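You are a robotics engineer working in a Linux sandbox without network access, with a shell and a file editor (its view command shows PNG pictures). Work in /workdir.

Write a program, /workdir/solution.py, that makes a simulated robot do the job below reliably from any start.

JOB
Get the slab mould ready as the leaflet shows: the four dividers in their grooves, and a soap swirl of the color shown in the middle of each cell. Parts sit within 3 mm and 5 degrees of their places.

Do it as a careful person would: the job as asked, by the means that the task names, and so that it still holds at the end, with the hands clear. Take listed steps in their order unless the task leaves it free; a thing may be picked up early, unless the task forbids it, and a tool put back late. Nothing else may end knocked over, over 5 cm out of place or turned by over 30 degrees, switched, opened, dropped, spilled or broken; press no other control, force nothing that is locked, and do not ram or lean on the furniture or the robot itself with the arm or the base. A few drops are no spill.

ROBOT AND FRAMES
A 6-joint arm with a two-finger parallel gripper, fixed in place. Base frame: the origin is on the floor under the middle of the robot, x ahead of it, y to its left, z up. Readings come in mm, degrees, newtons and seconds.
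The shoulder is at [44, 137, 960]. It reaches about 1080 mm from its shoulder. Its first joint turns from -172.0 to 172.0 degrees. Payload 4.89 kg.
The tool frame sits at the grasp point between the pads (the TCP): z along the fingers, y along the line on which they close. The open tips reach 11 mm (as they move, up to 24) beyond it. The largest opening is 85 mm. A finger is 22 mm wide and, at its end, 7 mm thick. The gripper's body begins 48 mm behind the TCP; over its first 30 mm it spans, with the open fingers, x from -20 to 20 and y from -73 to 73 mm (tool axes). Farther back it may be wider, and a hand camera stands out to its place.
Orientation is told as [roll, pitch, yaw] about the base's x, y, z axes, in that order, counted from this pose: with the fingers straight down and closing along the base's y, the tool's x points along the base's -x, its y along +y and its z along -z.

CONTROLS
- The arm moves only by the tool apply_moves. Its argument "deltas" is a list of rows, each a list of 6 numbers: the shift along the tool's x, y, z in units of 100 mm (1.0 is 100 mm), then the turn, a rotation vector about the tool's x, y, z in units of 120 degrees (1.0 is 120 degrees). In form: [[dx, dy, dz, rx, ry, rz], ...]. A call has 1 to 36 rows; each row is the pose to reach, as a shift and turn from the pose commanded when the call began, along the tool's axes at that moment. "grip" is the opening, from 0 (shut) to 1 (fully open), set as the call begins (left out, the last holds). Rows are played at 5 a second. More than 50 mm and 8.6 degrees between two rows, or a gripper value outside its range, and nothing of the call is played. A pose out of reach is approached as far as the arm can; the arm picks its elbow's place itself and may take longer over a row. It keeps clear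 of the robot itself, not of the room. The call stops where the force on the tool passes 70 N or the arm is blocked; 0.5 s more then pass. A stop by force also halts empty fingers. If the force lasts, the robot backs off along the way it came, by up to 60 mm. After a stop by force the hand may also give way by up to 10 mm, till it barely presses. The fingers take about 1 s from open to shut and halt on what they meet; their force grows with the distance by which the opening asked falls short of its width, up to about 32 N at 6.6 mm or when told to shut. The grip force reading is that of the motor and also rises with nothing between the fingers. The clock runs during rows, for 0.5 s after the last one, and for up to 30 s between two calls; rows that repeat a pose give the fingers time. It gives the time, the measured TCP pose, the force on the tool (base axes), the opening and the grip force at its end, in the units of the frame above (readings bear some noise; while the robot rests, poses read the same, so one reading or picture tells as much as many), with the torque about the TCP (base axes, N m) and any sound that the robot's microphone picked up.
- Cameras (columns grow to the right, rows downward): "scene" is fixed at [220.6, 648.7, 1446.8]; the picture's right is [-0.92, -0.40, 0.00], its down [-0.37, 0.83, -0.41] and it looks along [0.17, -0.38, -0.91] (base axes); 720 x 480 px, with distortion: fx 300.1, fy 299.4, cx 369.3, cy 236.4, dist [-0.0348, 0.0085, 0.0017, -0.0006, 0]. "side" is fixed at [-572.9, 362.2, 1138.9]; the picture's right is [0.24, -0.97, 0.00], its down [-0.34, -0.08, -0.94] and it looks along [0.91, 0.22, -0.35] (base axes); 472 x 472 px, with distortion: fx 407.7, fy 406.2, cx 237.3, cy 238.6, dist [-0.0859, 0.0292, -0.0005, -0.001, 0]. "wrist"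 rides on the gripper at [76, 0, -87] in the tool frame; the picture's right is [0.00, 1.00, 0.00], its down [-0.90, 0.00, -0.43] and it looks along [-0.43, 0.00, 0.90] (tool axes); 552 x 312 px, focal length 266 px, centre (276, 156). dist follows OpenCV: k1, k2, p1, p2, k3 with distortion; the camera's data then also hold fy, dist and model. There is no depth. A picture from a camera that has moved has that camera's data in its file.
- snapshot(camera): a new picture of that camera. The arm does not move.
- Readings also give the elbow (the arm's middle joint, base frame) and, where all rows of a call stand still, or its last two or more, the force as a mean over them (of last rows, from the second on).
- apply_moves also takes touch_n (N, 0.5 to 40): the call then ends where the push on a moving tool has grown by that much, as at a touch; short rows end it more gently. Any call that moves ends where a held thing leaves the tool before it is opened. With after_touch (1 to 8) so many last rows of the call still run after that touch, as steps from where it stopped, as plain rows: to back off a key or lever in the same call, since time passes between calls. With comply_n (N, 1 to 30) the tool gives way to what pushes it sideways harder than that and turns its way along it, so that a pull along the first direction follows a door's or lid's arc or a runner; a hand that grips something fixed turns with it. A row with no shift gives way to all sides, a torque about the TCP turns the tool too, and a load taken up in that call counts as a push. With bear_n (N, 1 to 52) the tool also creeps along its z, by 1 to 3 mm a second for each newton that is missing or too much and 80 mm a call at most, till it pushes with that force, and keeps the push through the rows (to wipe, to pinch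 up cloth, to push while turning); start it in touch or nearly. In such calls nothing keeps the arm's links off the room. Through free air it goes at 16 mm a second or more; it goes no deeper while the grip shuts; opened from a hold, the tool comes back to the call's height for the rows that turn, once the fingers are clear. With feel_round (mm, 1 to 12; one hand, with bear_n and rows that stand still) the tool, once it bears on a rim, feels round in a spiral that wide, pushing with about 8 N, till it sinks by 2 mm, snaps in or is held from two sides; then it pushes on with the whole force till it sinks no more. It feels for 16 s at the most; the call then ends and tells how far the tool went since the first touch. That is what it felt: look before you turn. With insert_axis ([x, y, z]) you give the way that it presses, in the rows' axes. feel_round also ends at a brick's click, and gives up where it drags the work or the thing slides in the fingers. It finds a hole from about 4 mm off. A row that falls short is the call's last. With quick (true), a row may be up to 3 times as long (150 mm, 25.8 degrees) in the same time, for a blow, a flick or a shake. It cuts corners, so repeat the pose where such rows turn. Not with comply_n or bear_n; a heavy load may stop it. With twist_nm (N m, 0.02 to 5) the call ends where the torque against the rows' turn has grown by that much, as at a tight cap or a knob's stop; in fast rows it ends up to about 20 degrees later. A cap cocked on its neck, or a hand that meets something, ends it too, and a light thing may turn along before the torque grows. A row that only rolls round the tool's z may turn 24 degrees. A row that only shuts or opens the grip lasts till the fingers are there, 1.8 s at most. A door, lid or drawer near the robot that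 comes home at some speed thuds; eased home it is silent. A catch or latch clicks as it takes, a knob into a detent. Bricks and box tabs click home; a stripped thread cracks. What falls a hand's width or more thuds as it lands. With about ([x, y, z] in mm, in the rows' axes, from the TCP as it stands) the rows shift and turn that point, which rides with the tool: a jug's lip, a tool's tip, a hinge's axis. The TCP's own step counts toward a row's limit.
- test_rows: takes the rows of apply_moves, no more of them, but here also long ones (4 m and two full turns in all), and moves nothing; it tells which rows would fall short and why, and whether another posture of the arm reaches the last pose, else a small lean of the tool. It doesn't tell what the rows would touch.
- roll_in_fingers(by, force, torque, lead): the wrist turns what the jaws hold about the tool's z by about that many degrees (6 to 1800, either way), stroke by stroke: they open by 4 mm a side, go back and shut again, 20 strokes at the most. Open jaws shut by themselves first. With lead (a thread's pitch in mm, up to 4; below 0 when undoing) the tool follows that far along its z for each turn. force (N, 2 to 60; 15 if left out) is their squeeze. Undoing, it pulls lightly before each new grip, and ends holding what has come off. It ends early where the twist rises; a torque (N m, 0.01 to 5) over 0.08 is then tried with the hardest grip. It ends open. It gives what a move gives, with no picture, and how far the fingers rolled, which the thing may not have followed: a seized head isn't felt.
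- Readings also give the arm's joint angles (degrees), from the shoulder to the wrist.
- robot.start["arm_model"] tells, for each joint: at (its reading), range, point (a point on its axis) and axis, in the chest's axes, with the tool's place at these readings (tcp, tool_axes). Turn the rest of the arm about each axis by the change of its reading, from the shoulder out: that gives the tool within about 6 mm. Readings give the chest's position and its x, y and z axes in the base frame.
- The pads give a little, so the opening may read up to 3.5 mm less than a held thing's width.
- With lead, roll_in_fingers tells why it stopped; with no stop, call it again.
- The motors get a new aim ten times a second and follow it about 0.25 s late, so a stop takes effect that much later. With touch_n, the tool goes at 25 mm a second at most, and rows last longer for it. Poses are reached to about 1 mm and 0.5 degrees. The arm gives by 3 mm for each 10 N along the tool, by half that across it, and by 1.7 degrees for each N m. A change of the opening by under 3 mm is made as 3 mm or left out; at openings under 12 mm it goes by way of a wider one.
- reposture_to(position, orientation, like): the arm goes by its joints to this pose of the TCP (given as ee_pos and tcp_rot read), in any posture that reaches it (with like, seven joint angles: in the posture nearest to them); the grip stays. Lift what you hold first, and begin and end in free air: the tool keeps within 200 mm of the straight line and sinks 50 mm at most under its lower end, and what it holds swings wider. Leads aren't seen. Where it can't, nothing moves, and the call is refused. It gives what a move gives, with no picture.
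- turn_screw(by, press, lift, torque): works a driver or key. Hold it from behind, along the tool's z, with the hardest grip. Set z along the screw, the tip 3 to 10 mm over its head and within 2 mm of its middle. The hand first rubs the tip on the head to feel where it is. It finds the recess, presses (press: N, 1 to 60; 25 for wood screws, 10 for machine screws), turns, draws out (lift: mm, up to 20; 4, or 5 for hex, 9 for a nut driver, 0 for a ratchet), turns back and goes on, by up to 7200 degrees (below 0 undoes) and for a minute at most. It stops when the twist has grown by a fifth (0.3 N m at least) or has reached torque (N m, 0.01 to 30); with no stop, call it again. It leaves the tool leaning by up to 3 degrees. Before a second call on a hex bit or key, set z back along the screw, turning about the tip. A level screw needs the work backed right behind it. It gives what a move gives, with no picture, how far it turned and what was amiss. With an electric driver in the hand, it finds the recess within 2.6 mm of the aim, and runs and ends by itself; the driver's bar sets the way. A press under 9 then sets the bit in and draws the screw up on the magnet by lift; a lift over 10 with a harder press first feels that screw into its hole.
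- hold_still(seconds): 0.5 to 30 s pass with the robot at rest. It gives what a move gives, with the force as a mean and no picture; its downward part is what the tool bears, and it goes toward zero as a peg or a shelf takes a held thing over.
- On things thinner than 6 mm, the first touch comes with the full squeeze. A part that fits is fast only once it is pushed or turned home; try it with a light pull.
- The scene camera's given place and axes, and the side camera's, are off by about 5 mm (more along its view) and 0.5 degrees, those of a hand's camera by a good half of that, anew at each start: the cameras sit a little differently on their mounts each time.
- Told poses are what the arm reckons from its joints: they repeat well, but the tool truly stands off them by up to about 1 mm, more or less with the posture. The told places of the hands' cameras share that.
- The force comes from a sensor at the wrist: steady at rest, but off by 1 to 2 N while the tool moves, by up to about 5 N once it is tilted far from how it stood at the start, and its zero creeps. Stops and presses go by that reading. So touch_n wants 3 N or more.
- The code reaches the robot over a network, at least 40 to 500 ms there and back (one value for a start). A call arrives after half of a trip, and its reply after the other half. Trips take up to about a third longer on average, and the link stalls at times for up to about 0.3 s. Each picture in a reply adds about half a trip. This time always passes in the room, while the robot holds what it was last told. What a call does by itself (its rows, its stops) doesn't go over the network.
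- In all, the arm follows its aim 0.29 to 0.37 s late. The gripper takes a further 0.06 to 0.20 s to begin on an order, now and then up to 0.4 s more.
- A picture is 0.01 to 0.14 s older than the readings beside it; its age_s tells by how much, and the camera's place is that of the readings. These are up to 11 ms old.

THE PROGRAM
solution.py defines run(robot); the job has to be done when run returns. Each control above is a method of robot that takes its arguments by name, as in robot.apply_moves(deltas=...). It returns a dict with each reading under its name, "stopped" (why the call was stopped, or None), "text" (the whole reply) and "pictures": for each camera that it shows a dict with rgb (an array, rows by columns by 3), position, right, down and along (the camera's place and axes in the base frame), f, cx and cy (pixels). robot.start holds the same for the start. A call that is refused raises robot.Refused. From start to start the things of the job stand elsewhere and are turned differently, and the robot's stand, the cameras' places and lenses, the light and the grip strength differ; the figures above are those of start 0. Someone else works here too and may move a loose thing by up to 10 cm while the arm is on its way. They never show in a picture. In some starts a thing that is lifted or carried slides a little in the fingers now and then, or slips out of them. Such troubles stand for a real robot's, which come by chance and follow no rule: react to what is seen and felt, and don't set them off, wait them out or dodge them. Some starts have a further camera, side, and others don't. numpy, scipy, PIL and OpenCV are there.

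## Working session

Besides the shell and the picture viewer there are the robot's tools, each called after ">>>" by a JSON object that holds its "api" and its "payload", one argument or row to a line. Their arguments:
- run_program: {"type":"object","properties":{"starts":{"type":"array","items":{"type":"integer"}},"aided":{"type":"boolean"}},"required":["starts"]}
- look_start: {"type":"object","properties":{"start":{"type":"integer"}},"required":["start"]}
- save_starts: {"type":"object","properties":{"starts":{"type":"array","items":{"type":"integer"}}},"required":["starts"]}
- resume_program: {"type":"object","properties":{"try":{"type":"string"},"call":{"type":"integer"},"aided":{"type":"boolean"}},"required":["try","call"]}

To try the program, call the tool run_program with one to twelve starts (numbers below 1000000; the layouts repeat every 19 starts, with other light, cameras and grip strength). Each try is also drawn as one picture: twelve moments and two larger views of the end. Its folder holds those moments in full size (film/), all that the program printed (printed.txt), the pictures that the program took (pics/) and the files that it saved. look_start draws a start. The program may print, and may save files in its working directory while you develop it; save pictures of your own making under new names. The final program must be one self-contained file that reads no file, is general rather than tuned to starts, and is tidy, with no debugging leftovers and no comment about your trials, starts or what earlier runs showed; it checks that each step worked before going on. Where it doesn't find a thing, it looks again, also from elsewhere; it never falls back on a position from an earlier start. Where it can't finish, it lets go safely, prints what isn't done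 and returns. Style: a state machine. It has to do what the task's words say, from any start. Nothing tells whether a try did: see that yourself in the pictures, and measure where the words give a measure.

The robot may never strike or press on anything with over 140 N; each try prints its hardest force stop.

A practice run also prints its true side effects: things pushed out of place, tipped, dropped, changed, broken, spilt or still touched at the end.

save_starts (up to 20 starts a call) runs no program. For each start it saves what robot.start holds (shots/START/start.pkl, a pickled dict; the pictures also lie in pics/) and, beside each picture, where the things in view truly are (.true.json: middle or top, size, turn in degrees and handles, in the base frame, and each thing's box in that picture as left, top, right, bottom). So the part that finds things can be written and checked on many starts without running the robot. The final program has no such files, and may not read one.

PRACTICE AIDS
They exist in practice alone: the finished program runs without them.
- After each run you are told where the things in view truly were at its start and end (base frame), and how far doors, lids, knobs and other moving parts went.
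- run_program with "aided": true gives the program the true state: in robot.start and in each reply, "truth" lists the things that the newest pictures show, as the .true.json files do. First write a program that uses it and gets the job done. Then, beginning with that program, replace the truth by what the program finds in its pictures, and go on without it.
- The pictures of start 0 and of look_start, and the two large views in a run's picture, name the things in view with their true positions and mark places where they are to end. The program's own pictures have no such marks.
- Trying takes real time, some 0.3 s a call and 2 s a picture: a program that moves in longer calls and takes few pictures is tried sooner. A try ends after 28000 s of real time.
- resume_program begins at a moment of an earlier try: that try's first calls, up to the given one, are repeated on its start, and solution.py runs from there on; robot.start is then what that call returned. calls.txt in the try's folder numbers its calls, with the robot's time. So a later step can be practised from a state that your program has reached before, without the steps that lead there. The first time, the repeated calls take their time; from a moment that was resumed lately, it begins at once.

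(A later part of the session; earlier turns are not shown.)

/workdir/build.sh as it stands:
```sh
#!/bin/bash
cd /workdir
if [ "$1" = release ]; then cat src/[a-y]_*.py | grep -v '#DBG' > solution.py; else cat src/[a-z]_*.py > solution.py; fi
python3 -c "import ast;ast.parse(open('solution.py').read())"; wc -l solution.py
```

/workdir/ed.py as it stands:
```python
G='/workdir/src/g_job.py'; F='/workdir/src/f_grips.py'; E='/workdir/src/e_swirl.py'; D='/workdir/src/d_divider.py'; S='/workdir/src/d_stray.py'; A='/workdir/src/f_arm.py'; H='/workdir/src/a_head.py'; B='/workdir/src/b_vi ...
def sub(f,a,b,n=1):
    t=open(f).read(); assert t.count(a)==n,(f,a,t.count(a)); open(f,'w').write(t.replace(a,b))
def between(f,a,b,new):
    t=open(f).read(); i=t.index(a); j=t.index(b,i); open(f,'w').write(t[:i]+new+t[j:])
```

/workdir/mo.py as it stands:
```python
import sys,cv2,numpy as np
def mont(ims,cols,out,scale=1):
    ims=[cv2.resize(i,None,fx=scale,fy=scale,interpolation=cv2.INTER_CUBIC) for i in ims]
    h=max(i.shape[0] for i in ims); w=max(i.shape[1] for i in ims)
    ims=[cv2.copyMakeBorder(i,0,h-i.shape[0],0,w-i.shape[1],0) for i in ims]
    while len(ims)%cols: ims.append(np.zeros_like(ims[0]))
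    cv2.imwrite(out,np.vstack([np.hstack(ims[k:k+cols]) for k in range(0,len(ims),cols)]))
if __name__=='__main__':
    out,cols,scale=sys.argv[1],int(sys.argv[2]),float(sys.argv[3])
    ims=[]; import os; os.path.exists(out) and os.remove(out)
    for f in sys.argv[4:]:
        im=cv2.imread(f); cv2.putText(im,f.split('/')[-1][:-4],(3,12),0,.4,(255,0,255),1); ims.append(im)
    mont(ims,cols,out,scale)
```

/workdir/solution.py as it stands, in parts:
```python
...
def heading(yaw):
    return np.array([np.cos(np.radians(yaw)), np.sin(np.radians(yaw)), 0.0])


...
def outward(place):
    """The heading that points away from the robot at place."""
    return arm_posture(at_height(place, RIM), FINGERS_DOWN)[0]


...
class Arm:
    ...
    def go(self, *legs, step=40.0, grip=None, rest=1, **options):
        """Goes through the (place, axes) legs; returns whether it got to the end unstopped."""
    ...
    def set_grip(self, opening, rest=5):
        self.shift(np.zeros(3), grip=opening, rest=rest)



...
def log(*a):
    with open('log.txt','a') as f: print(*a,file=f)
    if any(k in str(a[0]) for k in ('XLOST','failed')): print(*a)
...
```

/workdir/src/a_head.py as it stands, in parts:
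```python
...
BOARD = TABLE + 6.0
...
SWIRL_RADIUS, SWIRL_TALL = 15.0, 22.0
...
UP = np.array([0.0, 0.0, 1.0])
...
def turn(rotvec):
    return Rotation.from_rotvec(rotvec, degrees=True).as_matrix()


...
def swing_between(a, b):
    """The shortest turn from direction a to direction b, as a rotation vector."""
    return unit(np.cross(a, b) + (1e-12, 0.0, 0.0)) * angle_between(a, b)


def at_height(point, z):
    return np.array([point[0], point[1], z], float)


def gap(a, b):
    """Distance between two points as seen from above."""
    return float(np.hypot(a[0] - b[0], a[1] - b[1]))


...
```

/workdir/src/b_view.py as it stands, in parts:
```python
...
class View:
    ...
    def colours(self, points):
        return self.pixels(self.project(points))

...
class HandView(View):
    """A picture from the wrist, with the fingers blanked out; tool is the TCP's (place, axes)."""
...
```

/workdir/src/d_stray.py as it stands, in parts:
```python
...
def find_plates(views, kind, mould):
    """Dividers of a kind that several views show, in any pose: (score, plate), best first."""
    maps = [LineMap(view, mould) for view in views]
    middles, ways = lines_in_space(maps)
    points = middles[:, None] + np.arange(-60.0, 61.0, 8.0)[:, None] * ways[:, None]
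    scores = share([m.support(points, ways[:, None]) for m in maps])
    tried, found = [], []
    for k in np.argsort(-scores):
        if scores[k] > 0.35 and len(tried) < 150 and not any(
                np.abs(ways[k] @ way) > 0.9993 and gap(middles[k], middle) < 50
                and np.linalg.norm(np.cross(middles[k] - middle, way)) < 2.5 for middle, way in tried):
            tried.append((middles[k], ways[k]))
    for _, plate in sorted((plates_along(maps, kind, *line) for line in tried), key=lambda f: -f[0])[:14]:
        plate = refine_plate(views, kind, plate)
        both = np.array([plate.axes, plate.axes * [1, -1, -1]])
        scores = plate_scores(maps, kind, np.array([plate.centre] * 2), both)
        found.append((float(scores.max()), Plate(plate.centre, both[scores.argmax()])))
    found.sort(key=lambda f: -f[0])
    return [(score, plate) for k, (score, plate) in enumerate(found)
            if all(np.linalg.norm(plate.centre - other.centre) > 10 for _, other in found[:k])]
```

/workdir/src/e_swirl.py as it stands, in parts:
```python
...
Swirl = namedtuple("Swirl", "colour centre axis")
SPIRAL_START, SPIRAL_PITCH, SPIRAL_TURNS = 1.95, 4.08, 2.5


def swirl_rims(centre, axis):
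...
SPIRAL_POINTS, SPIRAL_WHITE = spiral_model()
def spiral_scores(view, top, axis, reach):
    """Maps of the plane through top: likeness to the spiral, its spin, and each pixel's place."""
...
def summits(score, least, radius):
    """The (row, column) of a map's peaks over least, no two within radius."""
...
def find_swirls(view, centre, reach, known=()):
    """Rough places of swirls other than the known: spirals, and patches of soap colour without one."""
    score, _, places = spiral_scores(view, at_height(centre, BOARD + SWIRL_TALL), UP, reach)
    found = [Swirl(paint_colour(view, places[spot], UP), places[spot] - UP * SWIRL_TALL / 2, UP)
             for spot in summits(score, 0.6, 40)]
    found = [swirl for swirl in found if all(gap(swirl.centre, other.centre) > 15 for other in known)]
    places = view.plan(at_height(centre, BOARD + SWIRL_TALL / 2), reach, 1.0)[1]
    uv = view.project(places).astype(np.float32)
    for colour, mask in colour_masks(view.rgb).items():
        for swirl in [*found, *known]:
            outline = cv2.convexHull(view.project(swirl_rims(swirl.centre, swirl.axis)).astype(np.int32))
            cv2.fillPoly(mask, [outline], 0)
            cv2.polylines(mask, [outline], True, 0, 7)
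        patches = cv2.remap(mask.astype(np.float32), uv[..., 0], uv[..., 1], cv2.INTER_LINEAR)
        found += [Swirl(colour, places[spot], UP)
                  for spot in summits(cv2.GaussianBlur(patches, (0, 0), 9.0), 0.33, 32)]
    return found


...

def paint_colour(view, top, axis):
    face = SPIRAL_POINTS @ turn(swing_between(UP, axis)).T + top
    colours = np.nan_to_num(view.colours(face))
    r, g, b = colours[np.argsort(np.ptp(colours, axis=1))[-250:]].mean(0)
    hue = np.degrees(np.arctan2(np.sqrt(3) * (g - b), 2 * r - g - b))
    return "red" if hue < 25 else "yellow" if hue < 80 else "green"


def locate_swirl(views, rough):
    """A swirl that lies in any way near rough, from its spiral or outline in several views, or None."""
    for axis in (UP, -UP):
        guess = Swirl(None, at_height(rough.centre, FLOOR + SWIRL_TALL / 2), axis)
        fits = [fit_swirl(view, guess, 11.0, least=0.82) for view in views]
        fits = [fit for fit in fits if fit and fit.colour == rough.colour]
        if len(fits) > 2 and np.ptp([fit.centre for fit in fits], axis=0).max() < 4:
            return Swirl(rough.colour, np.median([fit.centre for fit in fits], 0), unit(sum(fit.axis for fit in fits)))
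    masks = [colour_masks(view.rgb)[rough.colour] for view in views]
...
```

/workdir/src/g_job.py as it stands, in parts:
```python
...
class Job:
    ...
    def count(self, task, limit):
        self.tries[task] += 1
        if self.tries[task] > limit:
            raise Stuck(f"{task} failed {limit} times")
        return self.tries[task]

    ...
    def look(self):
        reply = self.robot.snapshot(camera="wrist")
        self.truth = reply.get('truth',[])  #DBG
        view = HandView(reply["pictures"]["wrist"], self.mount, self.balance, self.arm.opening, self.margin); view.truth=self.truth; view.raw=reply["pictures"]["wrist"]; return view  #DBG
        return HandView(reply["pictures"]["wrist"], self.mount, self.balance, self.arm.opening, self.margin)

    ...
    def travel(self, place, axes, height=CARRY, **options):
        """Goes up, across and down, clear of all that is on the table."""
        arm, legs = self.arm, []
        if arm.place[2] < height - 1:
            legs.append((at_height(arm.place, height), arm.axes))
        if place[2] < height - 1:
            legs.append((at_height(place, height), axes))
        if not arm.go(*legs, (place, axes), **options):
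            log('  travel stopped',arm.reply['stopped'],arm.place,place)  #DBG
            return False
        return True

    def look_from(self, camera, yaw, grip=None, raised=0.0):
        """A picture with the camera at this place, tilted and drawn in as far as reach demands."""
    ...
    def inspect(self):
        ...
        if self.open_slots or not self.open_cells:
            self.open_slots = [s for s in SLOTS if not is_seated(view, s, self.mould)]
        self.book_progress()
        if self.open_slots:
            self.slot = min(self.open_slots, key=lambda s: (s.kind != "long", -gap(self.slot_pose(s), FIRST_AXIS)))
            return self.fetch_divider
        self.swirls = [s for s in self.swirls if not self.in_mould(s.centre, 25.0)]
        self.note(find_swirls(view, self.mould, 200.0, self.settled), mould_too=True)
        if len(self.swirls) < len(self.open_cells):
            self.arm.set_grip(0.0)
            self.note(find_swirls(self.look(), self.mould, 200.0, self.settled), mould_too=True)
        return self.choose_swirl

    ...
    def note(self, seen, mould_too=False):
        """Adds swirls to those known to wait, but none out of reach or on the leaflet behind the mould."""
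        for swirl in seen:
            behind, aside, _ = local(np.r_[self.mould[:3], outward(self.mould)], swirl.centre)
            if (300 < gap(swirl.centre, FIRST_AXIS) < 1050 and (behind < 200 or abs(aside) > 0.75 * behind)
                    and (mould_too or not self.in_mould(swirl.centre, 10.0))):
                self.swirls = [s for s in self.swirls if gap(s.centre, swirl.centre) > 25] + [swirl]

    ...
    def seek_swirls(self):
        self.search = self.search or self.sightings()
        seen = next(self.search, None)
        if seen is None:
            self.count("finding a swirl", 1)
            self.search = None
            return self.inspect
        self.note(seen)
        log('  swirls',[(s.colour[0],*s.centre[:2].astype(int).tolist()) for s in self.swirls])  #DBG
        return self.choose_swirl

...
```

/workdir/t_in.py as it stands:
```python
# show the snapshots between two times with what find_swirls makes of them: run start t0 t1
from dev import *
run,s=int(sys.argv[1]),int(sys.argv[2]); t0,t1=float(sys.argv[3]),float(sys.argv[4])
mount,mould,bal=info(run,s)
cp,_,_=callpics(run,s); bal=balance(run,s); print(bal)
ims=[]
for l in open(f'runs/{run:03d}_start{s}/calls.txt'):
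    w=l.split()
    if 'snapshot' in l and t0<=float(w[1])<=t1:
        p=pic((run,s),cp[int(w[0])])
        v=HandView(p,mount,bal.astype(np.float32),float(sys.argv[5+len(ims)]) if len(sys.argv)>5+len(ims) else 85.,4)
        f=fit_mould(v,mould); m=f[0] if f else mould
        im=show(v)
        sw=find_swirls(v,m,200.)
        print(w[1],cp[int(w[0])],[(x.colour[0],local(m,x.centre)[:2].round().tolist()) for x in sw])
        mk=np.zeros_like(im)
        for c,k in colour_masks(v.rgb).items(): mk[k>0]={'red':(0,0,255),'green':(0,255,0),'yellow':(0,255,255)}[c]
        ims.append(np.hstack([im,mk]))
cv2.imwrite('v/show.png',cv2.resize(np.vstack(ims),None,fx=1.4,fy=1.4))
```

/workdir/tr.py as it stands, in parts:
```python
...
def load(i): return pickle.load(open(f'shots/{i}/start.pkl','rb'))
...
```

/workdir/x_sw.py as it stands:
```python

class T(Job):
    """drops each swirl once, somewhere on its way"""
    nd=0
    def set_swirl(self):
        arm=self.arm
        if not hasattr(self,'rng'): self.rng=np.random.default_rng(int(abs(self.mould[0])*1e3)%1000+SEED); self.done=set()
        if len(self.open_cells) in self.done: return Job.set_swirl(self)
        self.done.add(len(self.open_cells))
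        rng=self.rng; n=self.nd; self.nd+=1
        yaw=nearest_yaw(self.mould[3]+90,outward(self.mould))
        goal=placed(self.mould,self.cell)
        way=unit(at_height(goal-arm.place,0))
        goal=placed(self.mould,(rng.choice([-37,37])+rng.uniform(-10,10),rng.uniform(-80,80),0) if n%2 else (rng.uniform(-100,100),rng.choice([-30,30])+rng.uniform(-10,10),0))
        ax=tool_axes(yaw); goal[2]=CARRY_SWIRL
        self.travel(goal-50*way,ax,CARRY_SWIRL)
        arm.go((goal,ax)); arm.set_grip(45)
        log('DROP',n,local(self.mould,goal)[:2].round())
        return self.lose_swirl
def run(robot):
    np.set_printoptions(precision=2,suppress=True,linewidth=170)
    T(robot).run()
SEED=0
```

View /workdir/v/show.png

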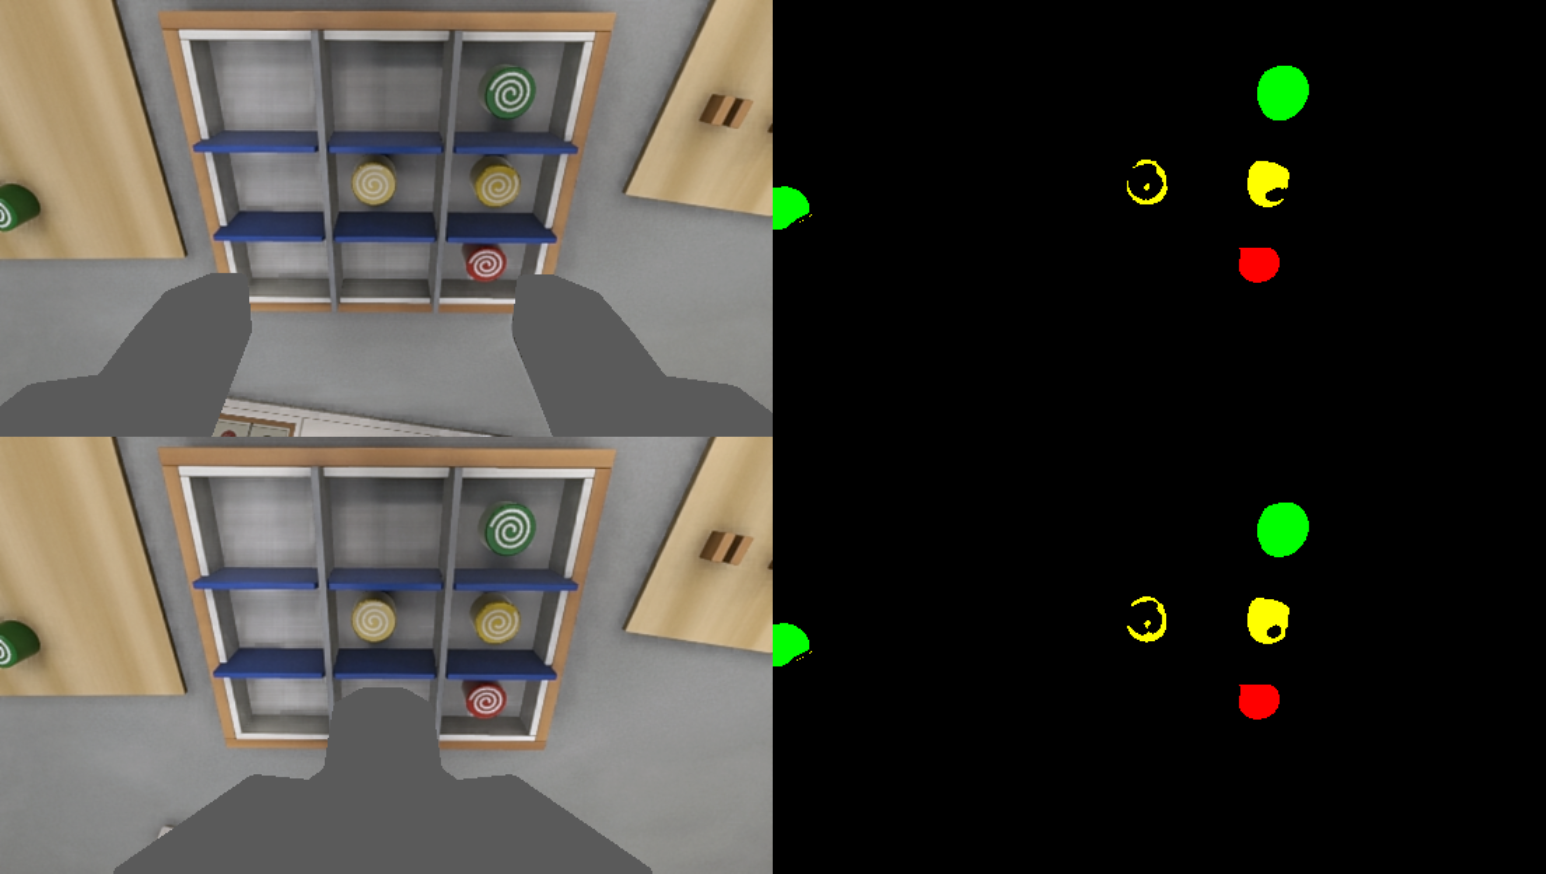

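```bash
cd /workdir; grep -v FORCESTOP runs/028_start4/log.txt | grep -E "STATE inspect|DROP|lowering" | tail -42 | head -24 | tr '\n' ';'; t=$(grep "STATE inspect" runs/028_start4/log.txt | tail -2 | head -1 | awk '{print $3}'); echo $t; python3 t_in.py 28 4 $t $(python3 -c "print($t+7)") 85 0
```

```text
STATE inspect 1702.4;STATE inspect 1741.8;STATE inspect 1797.0;DROP 6 [-28. -39.];STATE inspect 1828.6;STATE inspect 1884.0;DROP 7 [ 36. -32.];STATE inspect 1914.5;STATE inspect 1969.5;DROP 8 [-58.  34.];STATE inspect 2031.3;STATE inspect 2073.4;STATE inspect 2110.1;STATE inspect 2154.4;STATE inspect 2198.1;STATE inspect 2240.8;STATE inspect 2283.4;STATE inspect 2327.1;STATE inspect 2370.9;STATE inspect 2415.1;STATE inspect 2497.4;STATE inspect 2581.1;STATE inspect 2664.2;STATE inspect 2725.7;3126.4
[0.95 0.98 1.07]Traceback (most recent call last):
  File "/workdir/t_in.py", line 10, in <module>
    p=pic((run,s),cp[int(w[0])])
                  ~~^^^^^^^^^^^
KeyError: 1213
```

View /workdir/v/show.png

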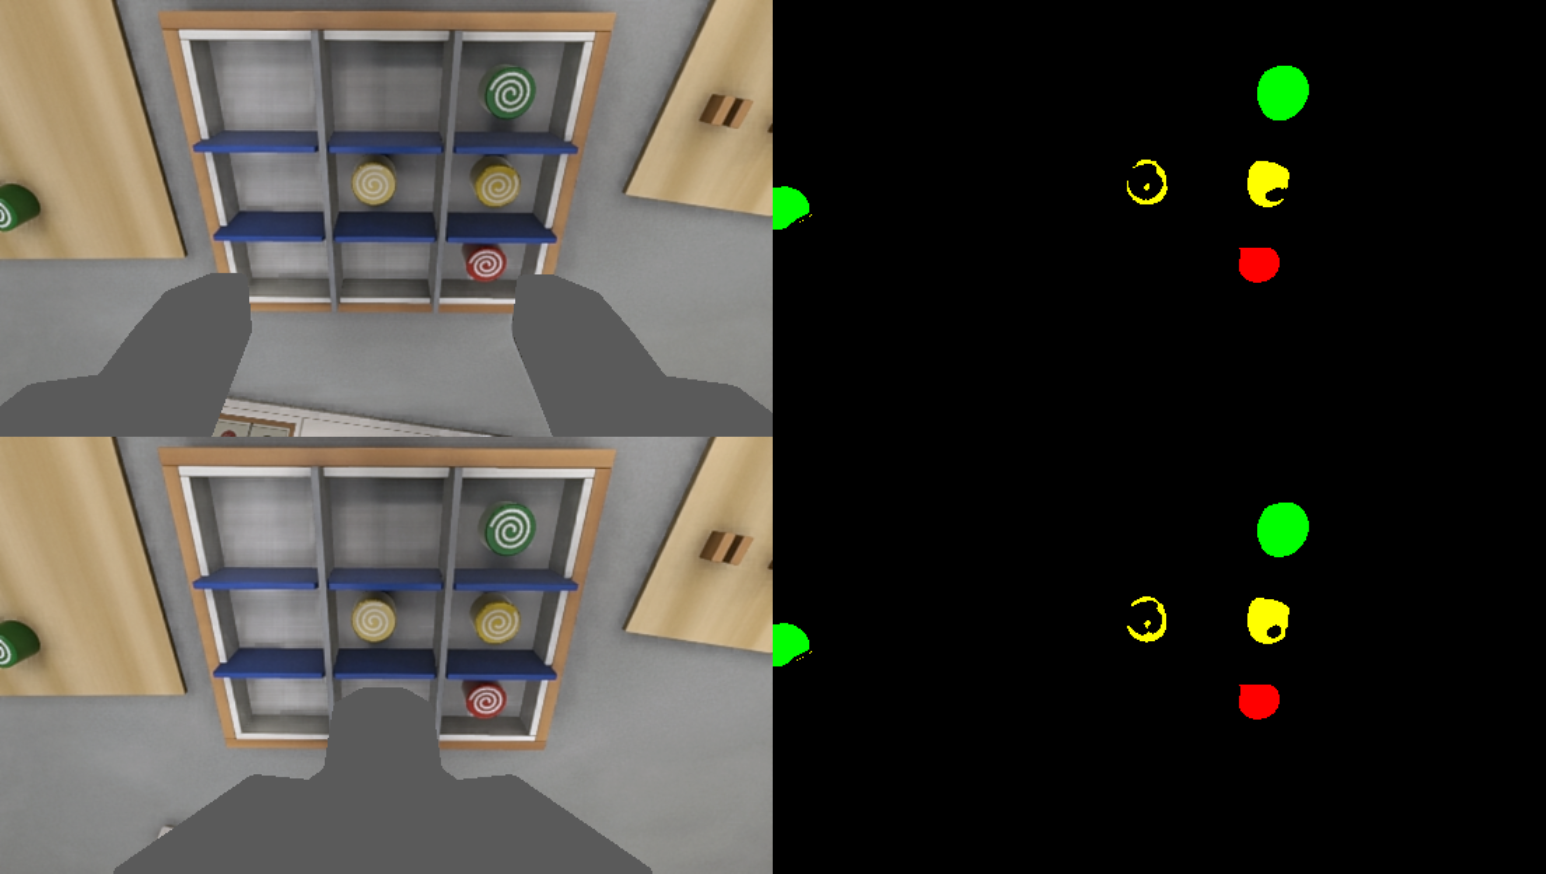

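```bash
cd /workdir; ls runs/028_start4/pics/*.png | wc -l; grep -v FORCESTOP runs/028_start4/log.txt | sed -n '/DROP 8/,$p' | grep -v -E "^STATE|in hand|standing" | sed 's/array//g' | cut -c1-150 | head -70
```

```text
378
DROP 8 [-58.  34.]
  LOST swirl [386.3 707.9 832. ]
  swirls []
  swirls []
  swirls []
  swirls []
  swirls []
  swirls []
  swirls []
  swirls []
  swirls []
  swirls []
  swirls [('y', -188, 601), ('y', -187, 633), ('y', -188, 665), ('y', -187, 697), ('y', -188, 729), ('y', -187, 761), ('y', -188, 793), ('y', -187, 82
  swirl ('green', ([397.8, 704.6, 783.4]), 76.6) [('g', [397.0, 705.0, 783.0], 74), ('r', [409.0, 727.0, 762.0], 0)]
  grip [397.8 704.6 801.4] [  0.    0.    0.  188.8] 41.0 81 12.1 12.1
  drag [397.7 704.7 800.5] [12.5 22.5  0. ] -0.1
  MOULD MOVED [361.1 645.3 776.9 -81.8] [359.7 644.7 779.1 -81.8]
  swirl ('red', ([413.2, 736.7, 761.3]), 0.4) [('r', [412.0, 737.0, 762.0], 0)]
  grip [406.2 731.4 779.3] [ 15.7 -20.7   0.   37.3] 34.5 46 14.0 14.4
  drag [413.2 736.7 772.4] [ 9.3 -5.8  0. ] 0.9
  MOULD MOVED [361.3 645.4 777.1 -81.8] [359.9 644.5 779.2 -81.8]
  swirl ('red', ([419.2, 734.7, 761.4]), 0.2) [('r', [418.0, 735.0, 762.0], 0)]
  grip [408.7 728.2 778.3] [ 19.  -30.6   0.   31.9] 34.5 58 10.9 14.7
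  drag [419.2 734.7 772.5] [ 3.5 -3.6  0. ] 0.7
  MOULD MOVED [361.2 645.3 776.7 -81.8] [360.1 644.9 778.8 -81.8]
  swirl ('red', ([421.9, 732.5, 761.3]), 0.4) [('r', [421.0, 733.0, 762.0], 0)]
  grip [413.  729.2 779.2] [  9.5 -26.3   0.  199.8] 34.5 52 8.6 8.6
  drag [421.9 732.5 772.5] [-11.8  -5.4   0. ] 0.9
  MOULD MOVED [361.1 645.5 777.2 -81.8] [360.  645.1 778.6 -81.8]
  swirl ('red', ([420.1, 732.8, 761.6]), 0.4) [('r', [419.0, 733.0, 762.0], 0)]
  grip [409.1 727.3 778.5] [ 16.  -32.2   0.   26.4] 34.5 58 10.8 10.8
  drag [420.1 732.8 772.7] [-10.1  -5.5   0. ] 0.5
  swirl ('red', ([418.7, 733.2, 761.8]), 0.9) [('g', [399.0, 709.0, 762.0], 0), ('r', [417.0, 733.0, 762.0], 0)]
  grip [409.6 728.5 779.5] [ 13.9 -26.6   0.  207.7] 34.5 53 7.7 7.7
  drag [418.7 733.2 773. ] [-8.9 -5.8  0. ] 0.3
  swirl ('red', ([417.1, 731.7, 761.4]), 0.9) [('g', [398.0, 708.0, 762.0], 0), ('r', [416.0, 732.0, 762.0], 0)]
  grip [406.6 728.7 778.9] [  8.9 -30.7   0.   16.1] 34.5 54 7.7 7.7
  drag [417.1 731.7 772.6] [-6.6 -4.4  0. ] 0.8
  swirl ('red', ([417.2, 732.1, 761.6]), 0.2) [('g', [398.0, 708.0, 762.0], 0), ('r', [416.0, 732.0, 762.0], 0)]
  grip [405.6 728.  778.5] [ 12.  -33.9   0.   19.5] 34.5 58 6.7 6.7
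  drag [417.2 732.1 772.7] [-7.1 -4.8  0. ] 0.5
  cell (-74.0, 60.0) red [4.6 3.5 0.2] 0.3 0.97
  swirl ('red', ([414.4, 730.6, 761.7]), 0.1) [('g', [399.0, 705.0, 762.0], 0), ('r', [414.0, 731.0, 762.0], 0)]
  grip [411.  728.4 779.7] [ 0.   0.   0.  33.1] 34.5 22 0.0 0.0
  grasp failed 34.9 16.6
  swirl ('red', ([415.1, 731.2, 761.2]), 0.3) [('g', [399.0, 705.0, 762.0], 0), ('r', [414.0, 731.0, 762.0], 0)]
  grip [427.4 731.6 778.1] [ -1.1  36.    0.  181.7] 34.5 61 7.1 7.1
  drag [415.1 731.2 772.3] [-4.6 -3.9  0. ] 0.7
  cell (-74.0, 60.0) red [4.8 3.5 0.3] 0.2 0.97
  swirl ('red', ([414.6, 730.5, 761.4]), 0.5) [('r', [414.0, 731.0, 762.0], 0)]
  grip [414.6 730.5 779.4] [0.  0.  0.  5.1] 34.5 15 0.0 12.7
  grasp failed 34.9 16.9
  swirl ('red', ([414.7, 730.5, 761.1]), 0.5) [('g', [399.0, 705.0, 762.0], 0), ('r', [414.0, 731.0, 762.0], 0)]
  grip [411.5 728.2 779.1] [ 0.   0.   0.  36.7] 37.0 17 0.0 12.8
  drag [414.7 730.5 772.2] [ 10.9 -21.    0. ] 1.2
  swirl ('red', ([418.4, 729.5, 761.8]), 0.4) [('g', [399.0, 705.0, 762.0], 0), ('r', [418.0, 729.0, 762.0], 0)]
  grip [418.4 729.5 779.8] [0.  0.  0.  8.2] 37.0 10 0.0 0.0
  grasp failed 36.8 16.4
  swirl ('red', ([418.6, 729.4, 761.3]), 0.3) [('r', [418.0, 729.0, 762.0], 0)]
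  grip [418.6 729.4 779.3] [ 0.   0.   0.  12.1] 37.0 10 0.0 0.0
  drag [418.6 729.4 772.4] [-8.5 -2.2  0. ] 0.9
  cell (-74.0, 60.0) red [5.9 2.7 0.4] 0.3 0.97
  swirl ('red', ([415.9, 729.6, 761.9]), 0.4) [('r', [415.0, 730.0, 762.0], 0)]
  grip [419.7 730.7 779.9] [ 0.   0.   0.  15.1] 34.5 23 0.0 11.1
  shut 30.0
  restand [562.8 515.7 760. ] [ 0.  -0.1  0.  35.1]
  lowered [ 0.   0.  -3.1] 30.0
  swirl None [('g', [399.0, 705.0, 762.0], 0)]
  swirl ('red', ([563.8, 516.3, 756.8]), 0.2) [('r', [563.0, 516.0, 757.0], 0)]
  grip [563.8 516.3 774.8] [ 0.   0.   0.  35.6] 41.0 0 0.0 0.0
```

View /workdir/runs/028_start4/film.png

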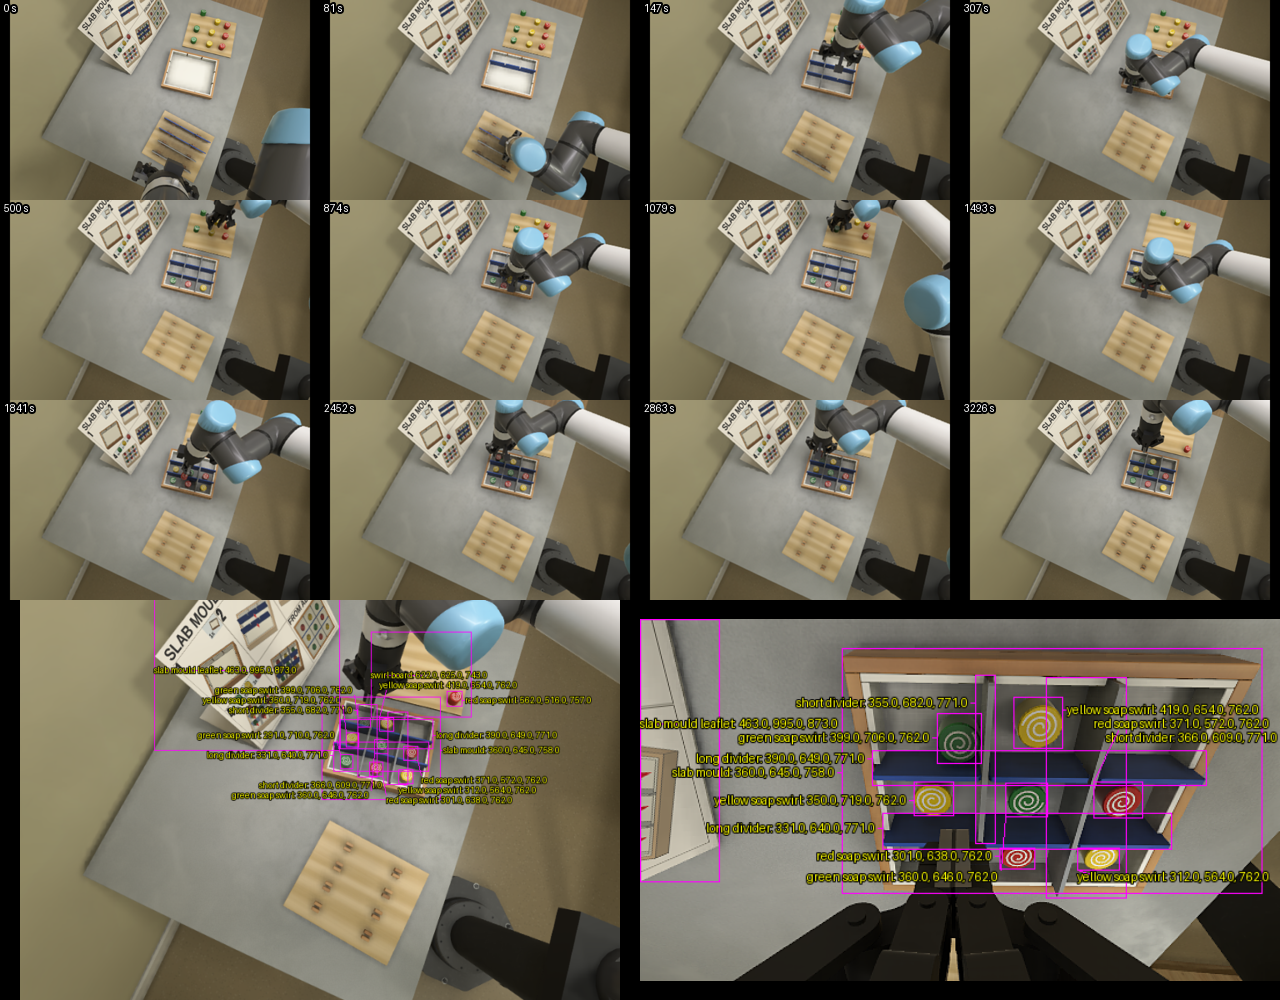

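```bash
cd /workdir; cat t_sw.py; ls runs/028_start4/sw*.pkl | wc -l; python3 - <<'EOF'
import pickle,glob
for f in sorted(glob.glob('runs/028_start4/sw*.pkl'))[-22:]:
    d=pickle.load(open(f,'rb')); print(f[-8:],d['rough'][0],d['rough'][1].round(),d['truth'] and (d['truth']['centre'],d['truth']['tilt']))
EOF
```

```text
from dev import *
from multiprocessing import Pool
def one(f):
    r=pickle.load(open(f,'rb')); t=r['truth']; c=np.array(t['centre'])
    views=[HandView(p,r['mount'],r['balance'],0,4) for p in r['far']]
    fit_swirl.l=0; s=locate_swirl(views,Swirl(t['name'].split()[0],c+[9,-8,0],UP))
    if s is None: return f+' None'
    return f"{f[5:-4].replace('start','')} {s.colour[0]} z{c[2]:.0f} err {(s.centre-c).round(1)} tilt {angle_between(s.axis,UP):.0f}/{t['tilt']} dyaw {wrap(bearing(s.axis)-t['yaw'],90):.0f} {fit_swirl.l:.2f}"
if __name__=='__main__':
    with Pool(2) as P:
        for s in P.map(one,sorted(glob.glob(sys.argv[1] if len(sys.argv)>1 else 'runs/014_start*/sw*.pkl'))): print(s)
54
sw32.pkl green [422. 704. 757.] ([397.0, 705.0, 783.0], 74)
sw33.pkl red [416. 739. 757.] ([412.0, 737.0, 762.0], 0)
sw34.pkl red [423. 737. 757.] ([418.0, 735.0, 762.0], 0)
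sw35.pkl red [426. 735. 757.] ([421.0, 733.0, 762.0], 0)
sw36.pkl red [424. 735. 757.] ([419.0, 733.0, 762.0], 0)
sw37.pkl red [402. 711. 757.] ([417.0, 733.0, 762.0], 0)
sw38.pkl red [403. 710. 757.] ([416.0, 732.0, 762.0], 0)
sw39.pkl red [403. 710. 757.] ([416.0, 732.0, 762.0], 0)
sw40.pkl red [403. 706. 757.] ([414.0, 731.0, 762.0], 0)
sw41.pkl red [414. 731. 762.] ([414.0, 731.0, 762.0], 0)
sw42.pkl red [418. 733. 757.] ([414.0, 731.0, 762.0], 0)
sw43.pkl red [415. 730. 761.] ([414.0, 731.0, 762.0], 0)
sw44.pkl red [403. 707. 757.] ([418.0, 729.0, 762.0], 0)
sw45.pkl red [418. 729. 762.] ([418.0, 729.0, 762.0], 0)
sw46.pkl red [419. 732. 757.] ([415.0, 730.0, 762.0], 0)
sw47.pkl red [402. 707. 757.] ([301.0, 638.0, 762.0], 0)
sw48.pkl red [403. 707. 757.] ([301.0, 638.0, 762.0], 0)
sw49.pkl red [403. 707. 757.] ([301.0, 638.0, 762.0], 0)
sw50.pkl red [403. 707. 757.] ([301.0, 638.0, 762.0], 0)
sw51.pkl red [403. 707. 757.] ([301.0, 638.0, 762.0], 0)
sw52.pkl red [403. 708. 757.] ([301.0, 638.0, 762.0], 0)
sw53.pkl red [403. 708. 757.] ([301.0, 638.0, 762.0], 0)
```

```bash
cd /workdir; cat > /tmp/e2.py <<'EOF'
from ed import *
between(E,'def paint_colour','def locate_swirl','''def paint_colour(view, top, axis):
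    """The soap colour that most of a swirl's end has."""
    r, g, b = np.nan_to_num(view.colours(SPIRAL_POINTS @ turn(swing_between(UP, axis)).T + top)).T
    chroma = 2 * r - g - b + 1j * np.sqrt(3) * (g - b)
    hue = np.angle(chroma, deg=True)
    return max(HUES, key=lambda colour: np.abs(chroma) ** 2 @ ((HUES[colour][0] < hue) & (hue < HUES[colour][1])))


''')
sub(E,'''SPIRAL_START, SPIRAL_PITCH, SPIRAL_TURNS = 1.95, 4.08, 2.5
''','''SPIRAL_START, SPIRAL_PITCH, SPIRAL_TURNS = 1.95, 4.08, 2.5
HUES = {"red": (-30.0, 25.0), "yellow": (25.0, 80.0), "green": (80.0, 180.0)}
''')
between(E,'    score, _, places = spiral_scores(view, at_height','    found = [swirl for swirl in found','''    found = []
    for axis in (UP, -UP):
        score, _, places = spiral_scores(view, at_height(centre, BOARD + SWIRL_TALL), axis, reach)
        found += [Swirl(paint_colour(view, places[spot], UP), places[spot] - UP * SWIRL_TALL / 2, UP)
                  for spot in summits(score, 0.6, 40) if all(gap(places[spot], s.centre) > 25 for s in found)]
''')
sub(E,'''        found += [Swirl(colour, places[spot], UP)
                  for spot in summits(cv2.GaussianBlur(patches, (0, 0), 9.0), 0.33, 32)]
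''','''        _, labels, sizes, _ = cv2.connectedComponentsWithStats((patches > 0.5).astype(np.uint8))
        patches *= sizes[labels, cv2.CC_STAT_AREA] < 4500
        found += [Swirl(colour, places[spot], UP)
                  for spot in summits(cv2.GaussianBlur(patches, (0, 0), 9.0), 0.33, 32)]
''')
EOF
python3 /tmp/e2.py; sed -i 's/patches \*= sizes\[labels, cv2.CC_STAT_AREA\] < 4500/patches *= (labels == 0) | (sizes[labels, cv2.CC_STAT_AREA] < 4500)/' src/e_swirl.py; python3 t_in.py 28 2 592 598 85 0; python3 - <<'EOF'
from dev import *
for n in (40,47,50):
    d=pickle.load(open(f'runs/028_start4/sw{n}.pkl','rb'))
    for p in d['far']:
        v=HandView(p,d['mount'],d['balance'],0,4); t=time.time()
        s=find_swirls(v,d['mould'],200.)
        print(n,round(time.time()-t,2),[(x.colour[0],*x.centre[:2].round().astype(int).tolist()) for x in s])
EOF
```

```text
[0.93 0.97 1.11]
593.9 312 [('g', [-75.0, -59.0]), ('r', [-76.0, 64.0]), ('y', [-76.0, 1.0]), ('y', [8.0, 1.0])]
597.8 315 [('g', [-75.0, -59.0]), ('r', [-76.0, 64.0]), ('y', [-76.0, 1.0]), ('y', [8.0, 1.0])]
40 0.21 [('g', 288, 708), ('y', 349, 717), ('r', 415, 729), ('g', 399, 703), ('r', 299, 634), ('g', 360, 641), ('y', 310, 557), ('r', 371, 566)]
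40 0.19 [('r', 417, 732), ('y', 351, 719), ('r', 373, 568), ('g', 362, 644), ('y', 423, 652), ('g', 402, 705)]
40 0.2 [('r', 299, 638), ('g', 360, 646), ('r', 414, 734), ('y', 348, 721), ('g', 287, 713), ('y', 420, 655), ('g', 399, 707)]
40 0.2 [('g', 357, 643), ('r', 413, 731), ('g', 397, 704), ('y', 418, 652), ('r', 297, 635), ('r', 369, 568), ('y', 346, 718), ('y', 307, 559)]
47 0.21 [('g', 288, 708), ('g', 400, 702), ('g', 360, 641), ('y', 349, 716), ('r', 300, 633), ('y', 310, 557), ('r', 371, 566)]
47 0.22 [('y', 351, 719), ('r', 373, 569), ('g', 362, 644), ('g', 402, 705), ('y', 423, 653), ('r', 561, 521)]
47 0.2 [('r', 299, 638), ('g', 360, 646), ('y', 349, 721), ('y', 421, 655), ('g', 288, 713), ('g', 399, 707)]
47 0.2 [('g', 358, 643), ('y', 419, 652), ('g', 398, 704), ('r', 297, 635), ('r', 369, 568), ('y', 346, 718), ('y', 307, 559)]
50 0.21 [('g', 360, 641), ('g', 400, 703), ('g', 288, 708), ('r', 299, 633), ('y', 349, 716), ('y', 310, 557), ('r', 371, 566), ('y', 421, 650)]
50 0.2 [('g', 362, 644), ('y', 423, 652), ('r', 373, 568), ('y', 351, 719), ('g', 403, 706), ('r', 561, 519)]
50 0.21 [('g', 288, 713), ('g', 359, 646), ('r', 299, 638), ('y', 349, 721), ('y', 420, 655), ('g', 400, 708)]
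50 0.21 [('g', 398, 705), ('g', 358, 643), ('y', 419, 652), ('r', 368, 568), ('r', 297, 635), ('y', 347, 718), ('y', 307, 559)]
```

```bash
cd /workdir; cat > /tmp/e3.py <<'EOF'
from ed import *
sub(G,'''        if len(self.swirls) < len(self.open_cells):
            self.arm.set_grip(0.0)
            self.note(find_swirls(self.look(), self.mould, 200.0, self.settled), mould_too=True)
''','''        setbacks = self.tries["standing a swirl up"] + self.tries["finding a swirl"]
        if setbacks or len(self.swirls) < len(self.open_cells):
            yaw = (yaw, outward(self.mould) + 100, outward(self.mould) - 100)[setbacks % 3]
            view = self.look_from(self.mould[:3] + 230.0 * UP - 90.0 * heading(yaw), yaw, 0.0)
            self.note(find_swirls(view, self.mould, 200.0, self.settled), mould_too=True)
''')
sub(G,'''            self.count("finding a swirl", 1)''','''            self.count("finding a swirl", 2)''')
sub(G,'''        if not arm.go(*legs, (place, axes), **options):
            log('  travel stopped',arm.reply['stopped'],arm.place,place)  #DBG
            return False
        return True
''','''        return arm.go(*legs, (place, axes), **options)
''')
EOF
python3 /tmp/e3.py; grep -n "self.travel" src/g_job.py | grep -v "^[0-9]*: *self.travel"; ./build.sh; cat x_sw.py >> solution.py
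```

```text
2056 solution.py
```

>>> {"api": "run_program", "payload": {
  "starts": [4,2,11,16],
  "aided": true
}}

```text
start 4: the program ran to its end; ended at 1904 s after 757 calls; force stops 0; side effects: none; picture: runs/029_start4/film.png
truly, at the start (base frame, mm): slab mould middle [360.0, 646.0, 758.0], turned -82.0 degrees; long divider middle [48.0, 572.0, 766.0], turned 84.0 degrees; short divider middle [-52.0, 582.0, 766.0], turned 84.0 degrees; long divider middle [97.0, 567.0, 766.0], turned 84.0 degrees; short divider middle [-2.0, 577.0, 766.0], turned 84.0 degrees; red soap swirl middle [564.0, 546.0, 757.0], turned -82.0 degrees; yellow soap swirl middle [553.0, 612.0, 757.0], turned -35.0 degrees; green soap swirl middle [543.0, 694.0, 757.0], turned 12.0 degrees; yellow soap swirl middle [625.0, 622.0, 757.0], turned 59.0 degrees; green soap swirl middle [615.0, 703.0, 757.0], turned 106.0 degrees; red soap swirl middle [632.0, 548.0, 757.0], turned 153.0 degrees; green soap swirl middle [730.0, 704.0, 755.0], turned 116.0 degrees; red soap swirl middle [699.0, 558.0, 757.0], turned -113.0 degrees; yellow soap swirl middle [702.0, 614.0, 757.0], turned -14.0 degrees; divider board middle [23.0, 574.0, 749.0], turned -6.0 degrees
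truly, at the end (base frame, mm): slab mould middle [360.0, 646.0, 758.0], turned -82.0 degrees; long divider middle [330.0, 642.0, 771.0], turned 98.0 degrees; short divider middle [365.0, 609.0, 771.0], turned 8.0 degrees; long divider middle [390.0, 650.0, 771.0], turned 98.0 degrees; short divider middle [355.0, 682.0, 771.0], turned 8.0 degrees; red soap swirl middle [300.0, 637.0, 762.0], turned 0.0 degrees; yellow soap swirl middle [311.0, 564.0, 762.0], turned -13.0 degrees; green soap swirl middle [290.0, 710.0, 762.0], turned -80.0 degrees; yellow soap swirl middle [350.0, 719.0, 762.0], turned -108.0 degrees; green soap swirl middle [361.0, 646.0, 762.0], turned 33.0 degrees; red soap swirl middle [371.0, 572.0, 762.0], turned 77.0 degrees; green soap swirl middle [429.0, 581.0, 762.0], turned -121.0 degrees; red soap swirl middle [409.0, 728.0, 762.0], turned 180.0 degrees; yellow soap swirl middle [419.0, 654.0, 762.0], turned 117.0 degrees; swirl board middle [622.0, 625.0, 743.0], turned 8.0 degrees; slab mould leaflet middle [463.0, 995.0, 873.0], turned -5.0 degrees
  grasp failed 41.2 16.0
The mould is ready: four dividers and nine swirls are in place.

start 2: the program ran to its end; ended at 1752 s after 696 calls; force stops 0; side effects: none; picture: runs/029_start2/film.png
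truly, at the start (base frame, mm): slab mould middle [367.0, 693.0, 758.0], turned 0.0 degrees; long divider middle [85.0, 590.0, 766.0], turned 82.0 degrees; short divider middle [-14.0, 604.0, 766.0], turned 82.0 degrees; long divider middle [135.0, 583.0, 766.0], turned 82.0 degrees; short divider middle [36.0, 597.0, 766.0], turned 82.0 degrees; red soap swirl middle [562.0, 581.0, 757.0], turned 78.0 degrees; yellow soap swirl middle [571.0, 635.0, 757.0], turned -42.0 degrees; green soap swirl middle [570.0, 718.0, 757.0], turned 5.0 degrees; yellow soap swirl middle [643.0, 637.0, 757.0], turned 52.0 degrees; green soap swirl middle [642.0, 719.0, 757.0], turned 99.0 degrees; red soap swirl middle [642.0, 562.0, 757.0], turned 146.0 degrees; green soap swirl middle [728.0, 714.0, 757.0], turned -136.0 degrees; red soap swirl middle [710.0, 564.0, 757.0], turned -120.0 degrees; yellow soap swirl middle [733.0, 640.0, 757.0], turned -81.0 degrees; divider board middle [61.0, 593.0, 749.0], turned -8.0 degrees
truly, at the end (base frame, mm): slab mould middle [366.0, 693.0, 758.0], turned 0.0 degrees; long divider middle [366.0, 663.0, 771.0], turned 0.0 degrees; short divider middle [329.0, 692.0, 771.0], turned 91.0 degrees; long divider middle [366.0, 723.0, 771.0], turned 0.0 degrees; short divider middle [403.0, 693.0, 771.0], turned 90.0 degrees; red soap swirl middle [292.0, 752.0, 762.0], turned 168.0 degrees; yellow soap swirl middle [292.0, 692.0, 762.0], turned 131.0 degrees; green soap swirl middle [293.0, 632.0, 762.0], turned -157.0 degrees; yellow soap swirl middle [386.0, 766.0, 762.0], turned 135.0 degrees; green soap swirl middle [366.0, 692.0, 762.0], turned -175.0 degrees; red soap swirl middle [363.0, 740.0, 762.0], turned -28.0 degrees; green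 soap swirl middle [728.0, 714.0, 757.0], turned -136.0 degrees; red soap swirl middle [710.0, 564.0, 757.0], turned -120.0 degrees; yellow soap swirl middle [733.0, 640.0, 757.0], turned -81.0 degrees; slab mould leaflet middle [399.0, 1058.0, 873.0], turned -11.0 degrees; swirl board middle [641.0, 640.0, 743.0], turned 1.0 degrees
  grasp failed 40.8 -0.1
  swirl failed to show [570.78 718.77 755.97]
  grasp failed 34.8 14.7
  grasp failed 34.8 16.1
  grasp failed 34.8 16.0
  grasp failed 34.8 16.8
Not finished, as freeing a swirl failed 16 times. Still to be put in: 0 dividers, and swirls ['yellow', 'green', 'red', 'red', 'yellow'].

start 11: the program ran to its end; ended at 2114 s after 763 calls; force stops 0; side effects: none; picture: runs/029_start11/film.png
truly, at the start (base frame, mm): slab mould middle [296.0, 682.0, 758.0], turned -83.0 degrees; long divider middle [9.0, 680.0, 766.0], turned 75.0 degrees; short divider middle [-88.0, 706.0, 766.0], turned 75.0 degrees; long divider middle [57.0, 668.0, 766.0], turned 75.0 degrees; short divider middle [-39.0, 693.0, 766.0], turned 75.0 degrees; red soap swirl middle [480.0, 572.0, 757.0], turned -99.0 degrees; yellow soap swirl middle [466.0, 638.0, 757.0], turned 121.0 degrees; green soap swirl middle [501.0, 721.0, 757.0], turned -5.0 degrees; yellow soap swirl middle [559.0, 628.0, 757.0], turned 42.0 degrees; green soap swirl middle [573.0, 709.0, 757.0], turned 89.0 degrees; red soap swirl middle [545.0, 555.0, 757.0], turned 136.0 degrees; green soap swirl middle [634.0, 699.0, 757.0], turned -177.0 degrees; red soap swirl middle [612.0, 545.0, 757.0], turned -130.0 degrees; yellow soap swirl middle [628.0, 623.0, 757.0], turned -83.0 degrees; swirl board middle [558.0, 632.0, 743.0],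 turned -9.0 degrees
truly, at the end (base frame, mm): slab mould middle [296.0, 682.0, 758.0], turned -83.0 degrees; long divider middle [266.0, 678.0, 771.0], turned 97.0 degrees; short divider middle [300.0, 645.0, 771.0], turned 7.0 degrees; long divider middle [325.0, 685.0, 771.0], turned 97.0 degrees; short divider middle [291.0, 719.0, 771.0], turned 7.0 degrees; red soap swirl middle [237.0, 675.0, 762.0], turned 70.0 degrees; yellow soap swirl middle [244.0, 601.0, 762.0], turned 52.0 degrees; green soap swirl middle [222.0, 755.0, 762.0], turned 144.0 degrees; yellow soap swirl middle [285.0, 755.0, 762.0], turned 145.0 degrees; green soap swirl middle [573.0, 709.0, 757.0], turned 89.0 degrees; red soap swirl middle [545.0, 555.0, 757.0], turned 136.0 degrees; green soap swirl middle [634.0, 699.0, 757.0], turned -177.0 degrees; red soap swirl middle [612.0, 545.0, 757.0], turned -130.0 degrees; yellow soap swirl middle [628.0, 623.0, 757.0], turned -83.0 degrees; slab mould leaflet middle [342.0, 1001.0, 873.0], turned 3.0 degrees; divider board middle [-15.0, 687.0, 749.0], turned -15.0 degrees
  grasp failed 34.8 12.0
Not finished, as freeing a swirl failed 16 times. Still to be put in: 0 dividers, and swirls ['red', 'yellow', 'green', 'green', 'red', 'green'].

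start 16: the program ran to its end; ended at 1511 s after 571 calls; force stops 0; side effects: none; picture: runs/029_start16/film.png
truly, at the start (base frame, mm): slab mould middle [341.0, 594.0, 758.0], turned 6.0 degrees; long divider middle [20.0, 533.0, 766.0], turned 101.0 degrees; short divider middle [-79.0, 514.0, 766.0], turned 101.0 degrees; long divider middle [69.0, 543.0, 766.0], turned 101.0 degrees; short divider middle [-29.0, 524.0, 766.0], turned 101.0 degrees; red soap swirl middle [544.0, 455.0, 757.0], turned -101.0 degrees; yellow soap swirl middle [553.0, 521.0, 757.0], turned -54.0 degrees; green soap swirl middle [570.0, 602.0, 757.0], turned -7.0 degrees; yellow soap swirl middle [625.0, 508.0, 757.0], turned 40.0 degrees; green soap swirl middle [641.0, 588.0, 757.0], turned 87.0 degrees; red soap swirl middle [609.0, 435.0, 757.0], turned 134.0 degrees; green soap swirl middle [702.0, 576.0, 757.0], turned -179.0 degrees; red soap swirl middle [675.0, 423.0, 757.0], turned -132.0 degrees; yellow soap swirl middle [693.0, 500.0, 757.0], turned -85.0 degrees
truly, at the end (base frame, mm): slab mould middle [341.0, 593.0, 758.0], turned 6.0 degrees; long divider middle [345.0, 563.0, 771.0], turned 6.0 degrees; short divider middle [305.0, 589.0, 771.0], turned 96.0 degrees; long divider middle [339.0, 624.0, 771.0], turned 6.0 degrees; short divider middle [378.0, 597.0, 771.0], turned 96.0 degrees; red soap swirl middle [261.0, 644.0, 762.0], turned 161.0 degrees; yellow soap swirl middle [259.0, 597.0, 762.0], turned 59.0 degrees; green soap swirl middle [274.0, 526.0, 762.0], turned 61.0 degrees; yellow soap swirl middle [288.0, 577.0, 766.0], turned 73.0 degrees; green soap swirl middle [641.0, 588.0, 757.0], turned 87.0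 degrees; red soap swirl middle [609.0, 435.0, 757.0], turned 134.0 degrees; green soap swirl middle [702.0, 576.0, 757.0], turned -179.0 degrees; red soap swirl middle [675.0, 423.0, 757.0], turned -132.0 degrees; yellow soap swirl middle [693.0, 500.0, 757.0], turned -85.0 degrees; divider board middle [-5.0, 528.0, 749.0], turned 11.0 degrees; slab mould leaflet middle [440.0, 874.0, 873.0], turned 9.0 degrees
  grasp failed 41.1 4.4
  FORCESTOP failed stopped in row 5: the held thing left the tool; the commanded pose is now the measured one 759.2 [481.4, 617.4, 832.0] [0.4, 0.1, 0.0] {}
Not finished, as freeing a swirl failed 16 times. Still to be put in: 0 dividers, and swirls ['yellow', 'green', 'yellow', 'green', 'red', 'red', 'yellow'].
```

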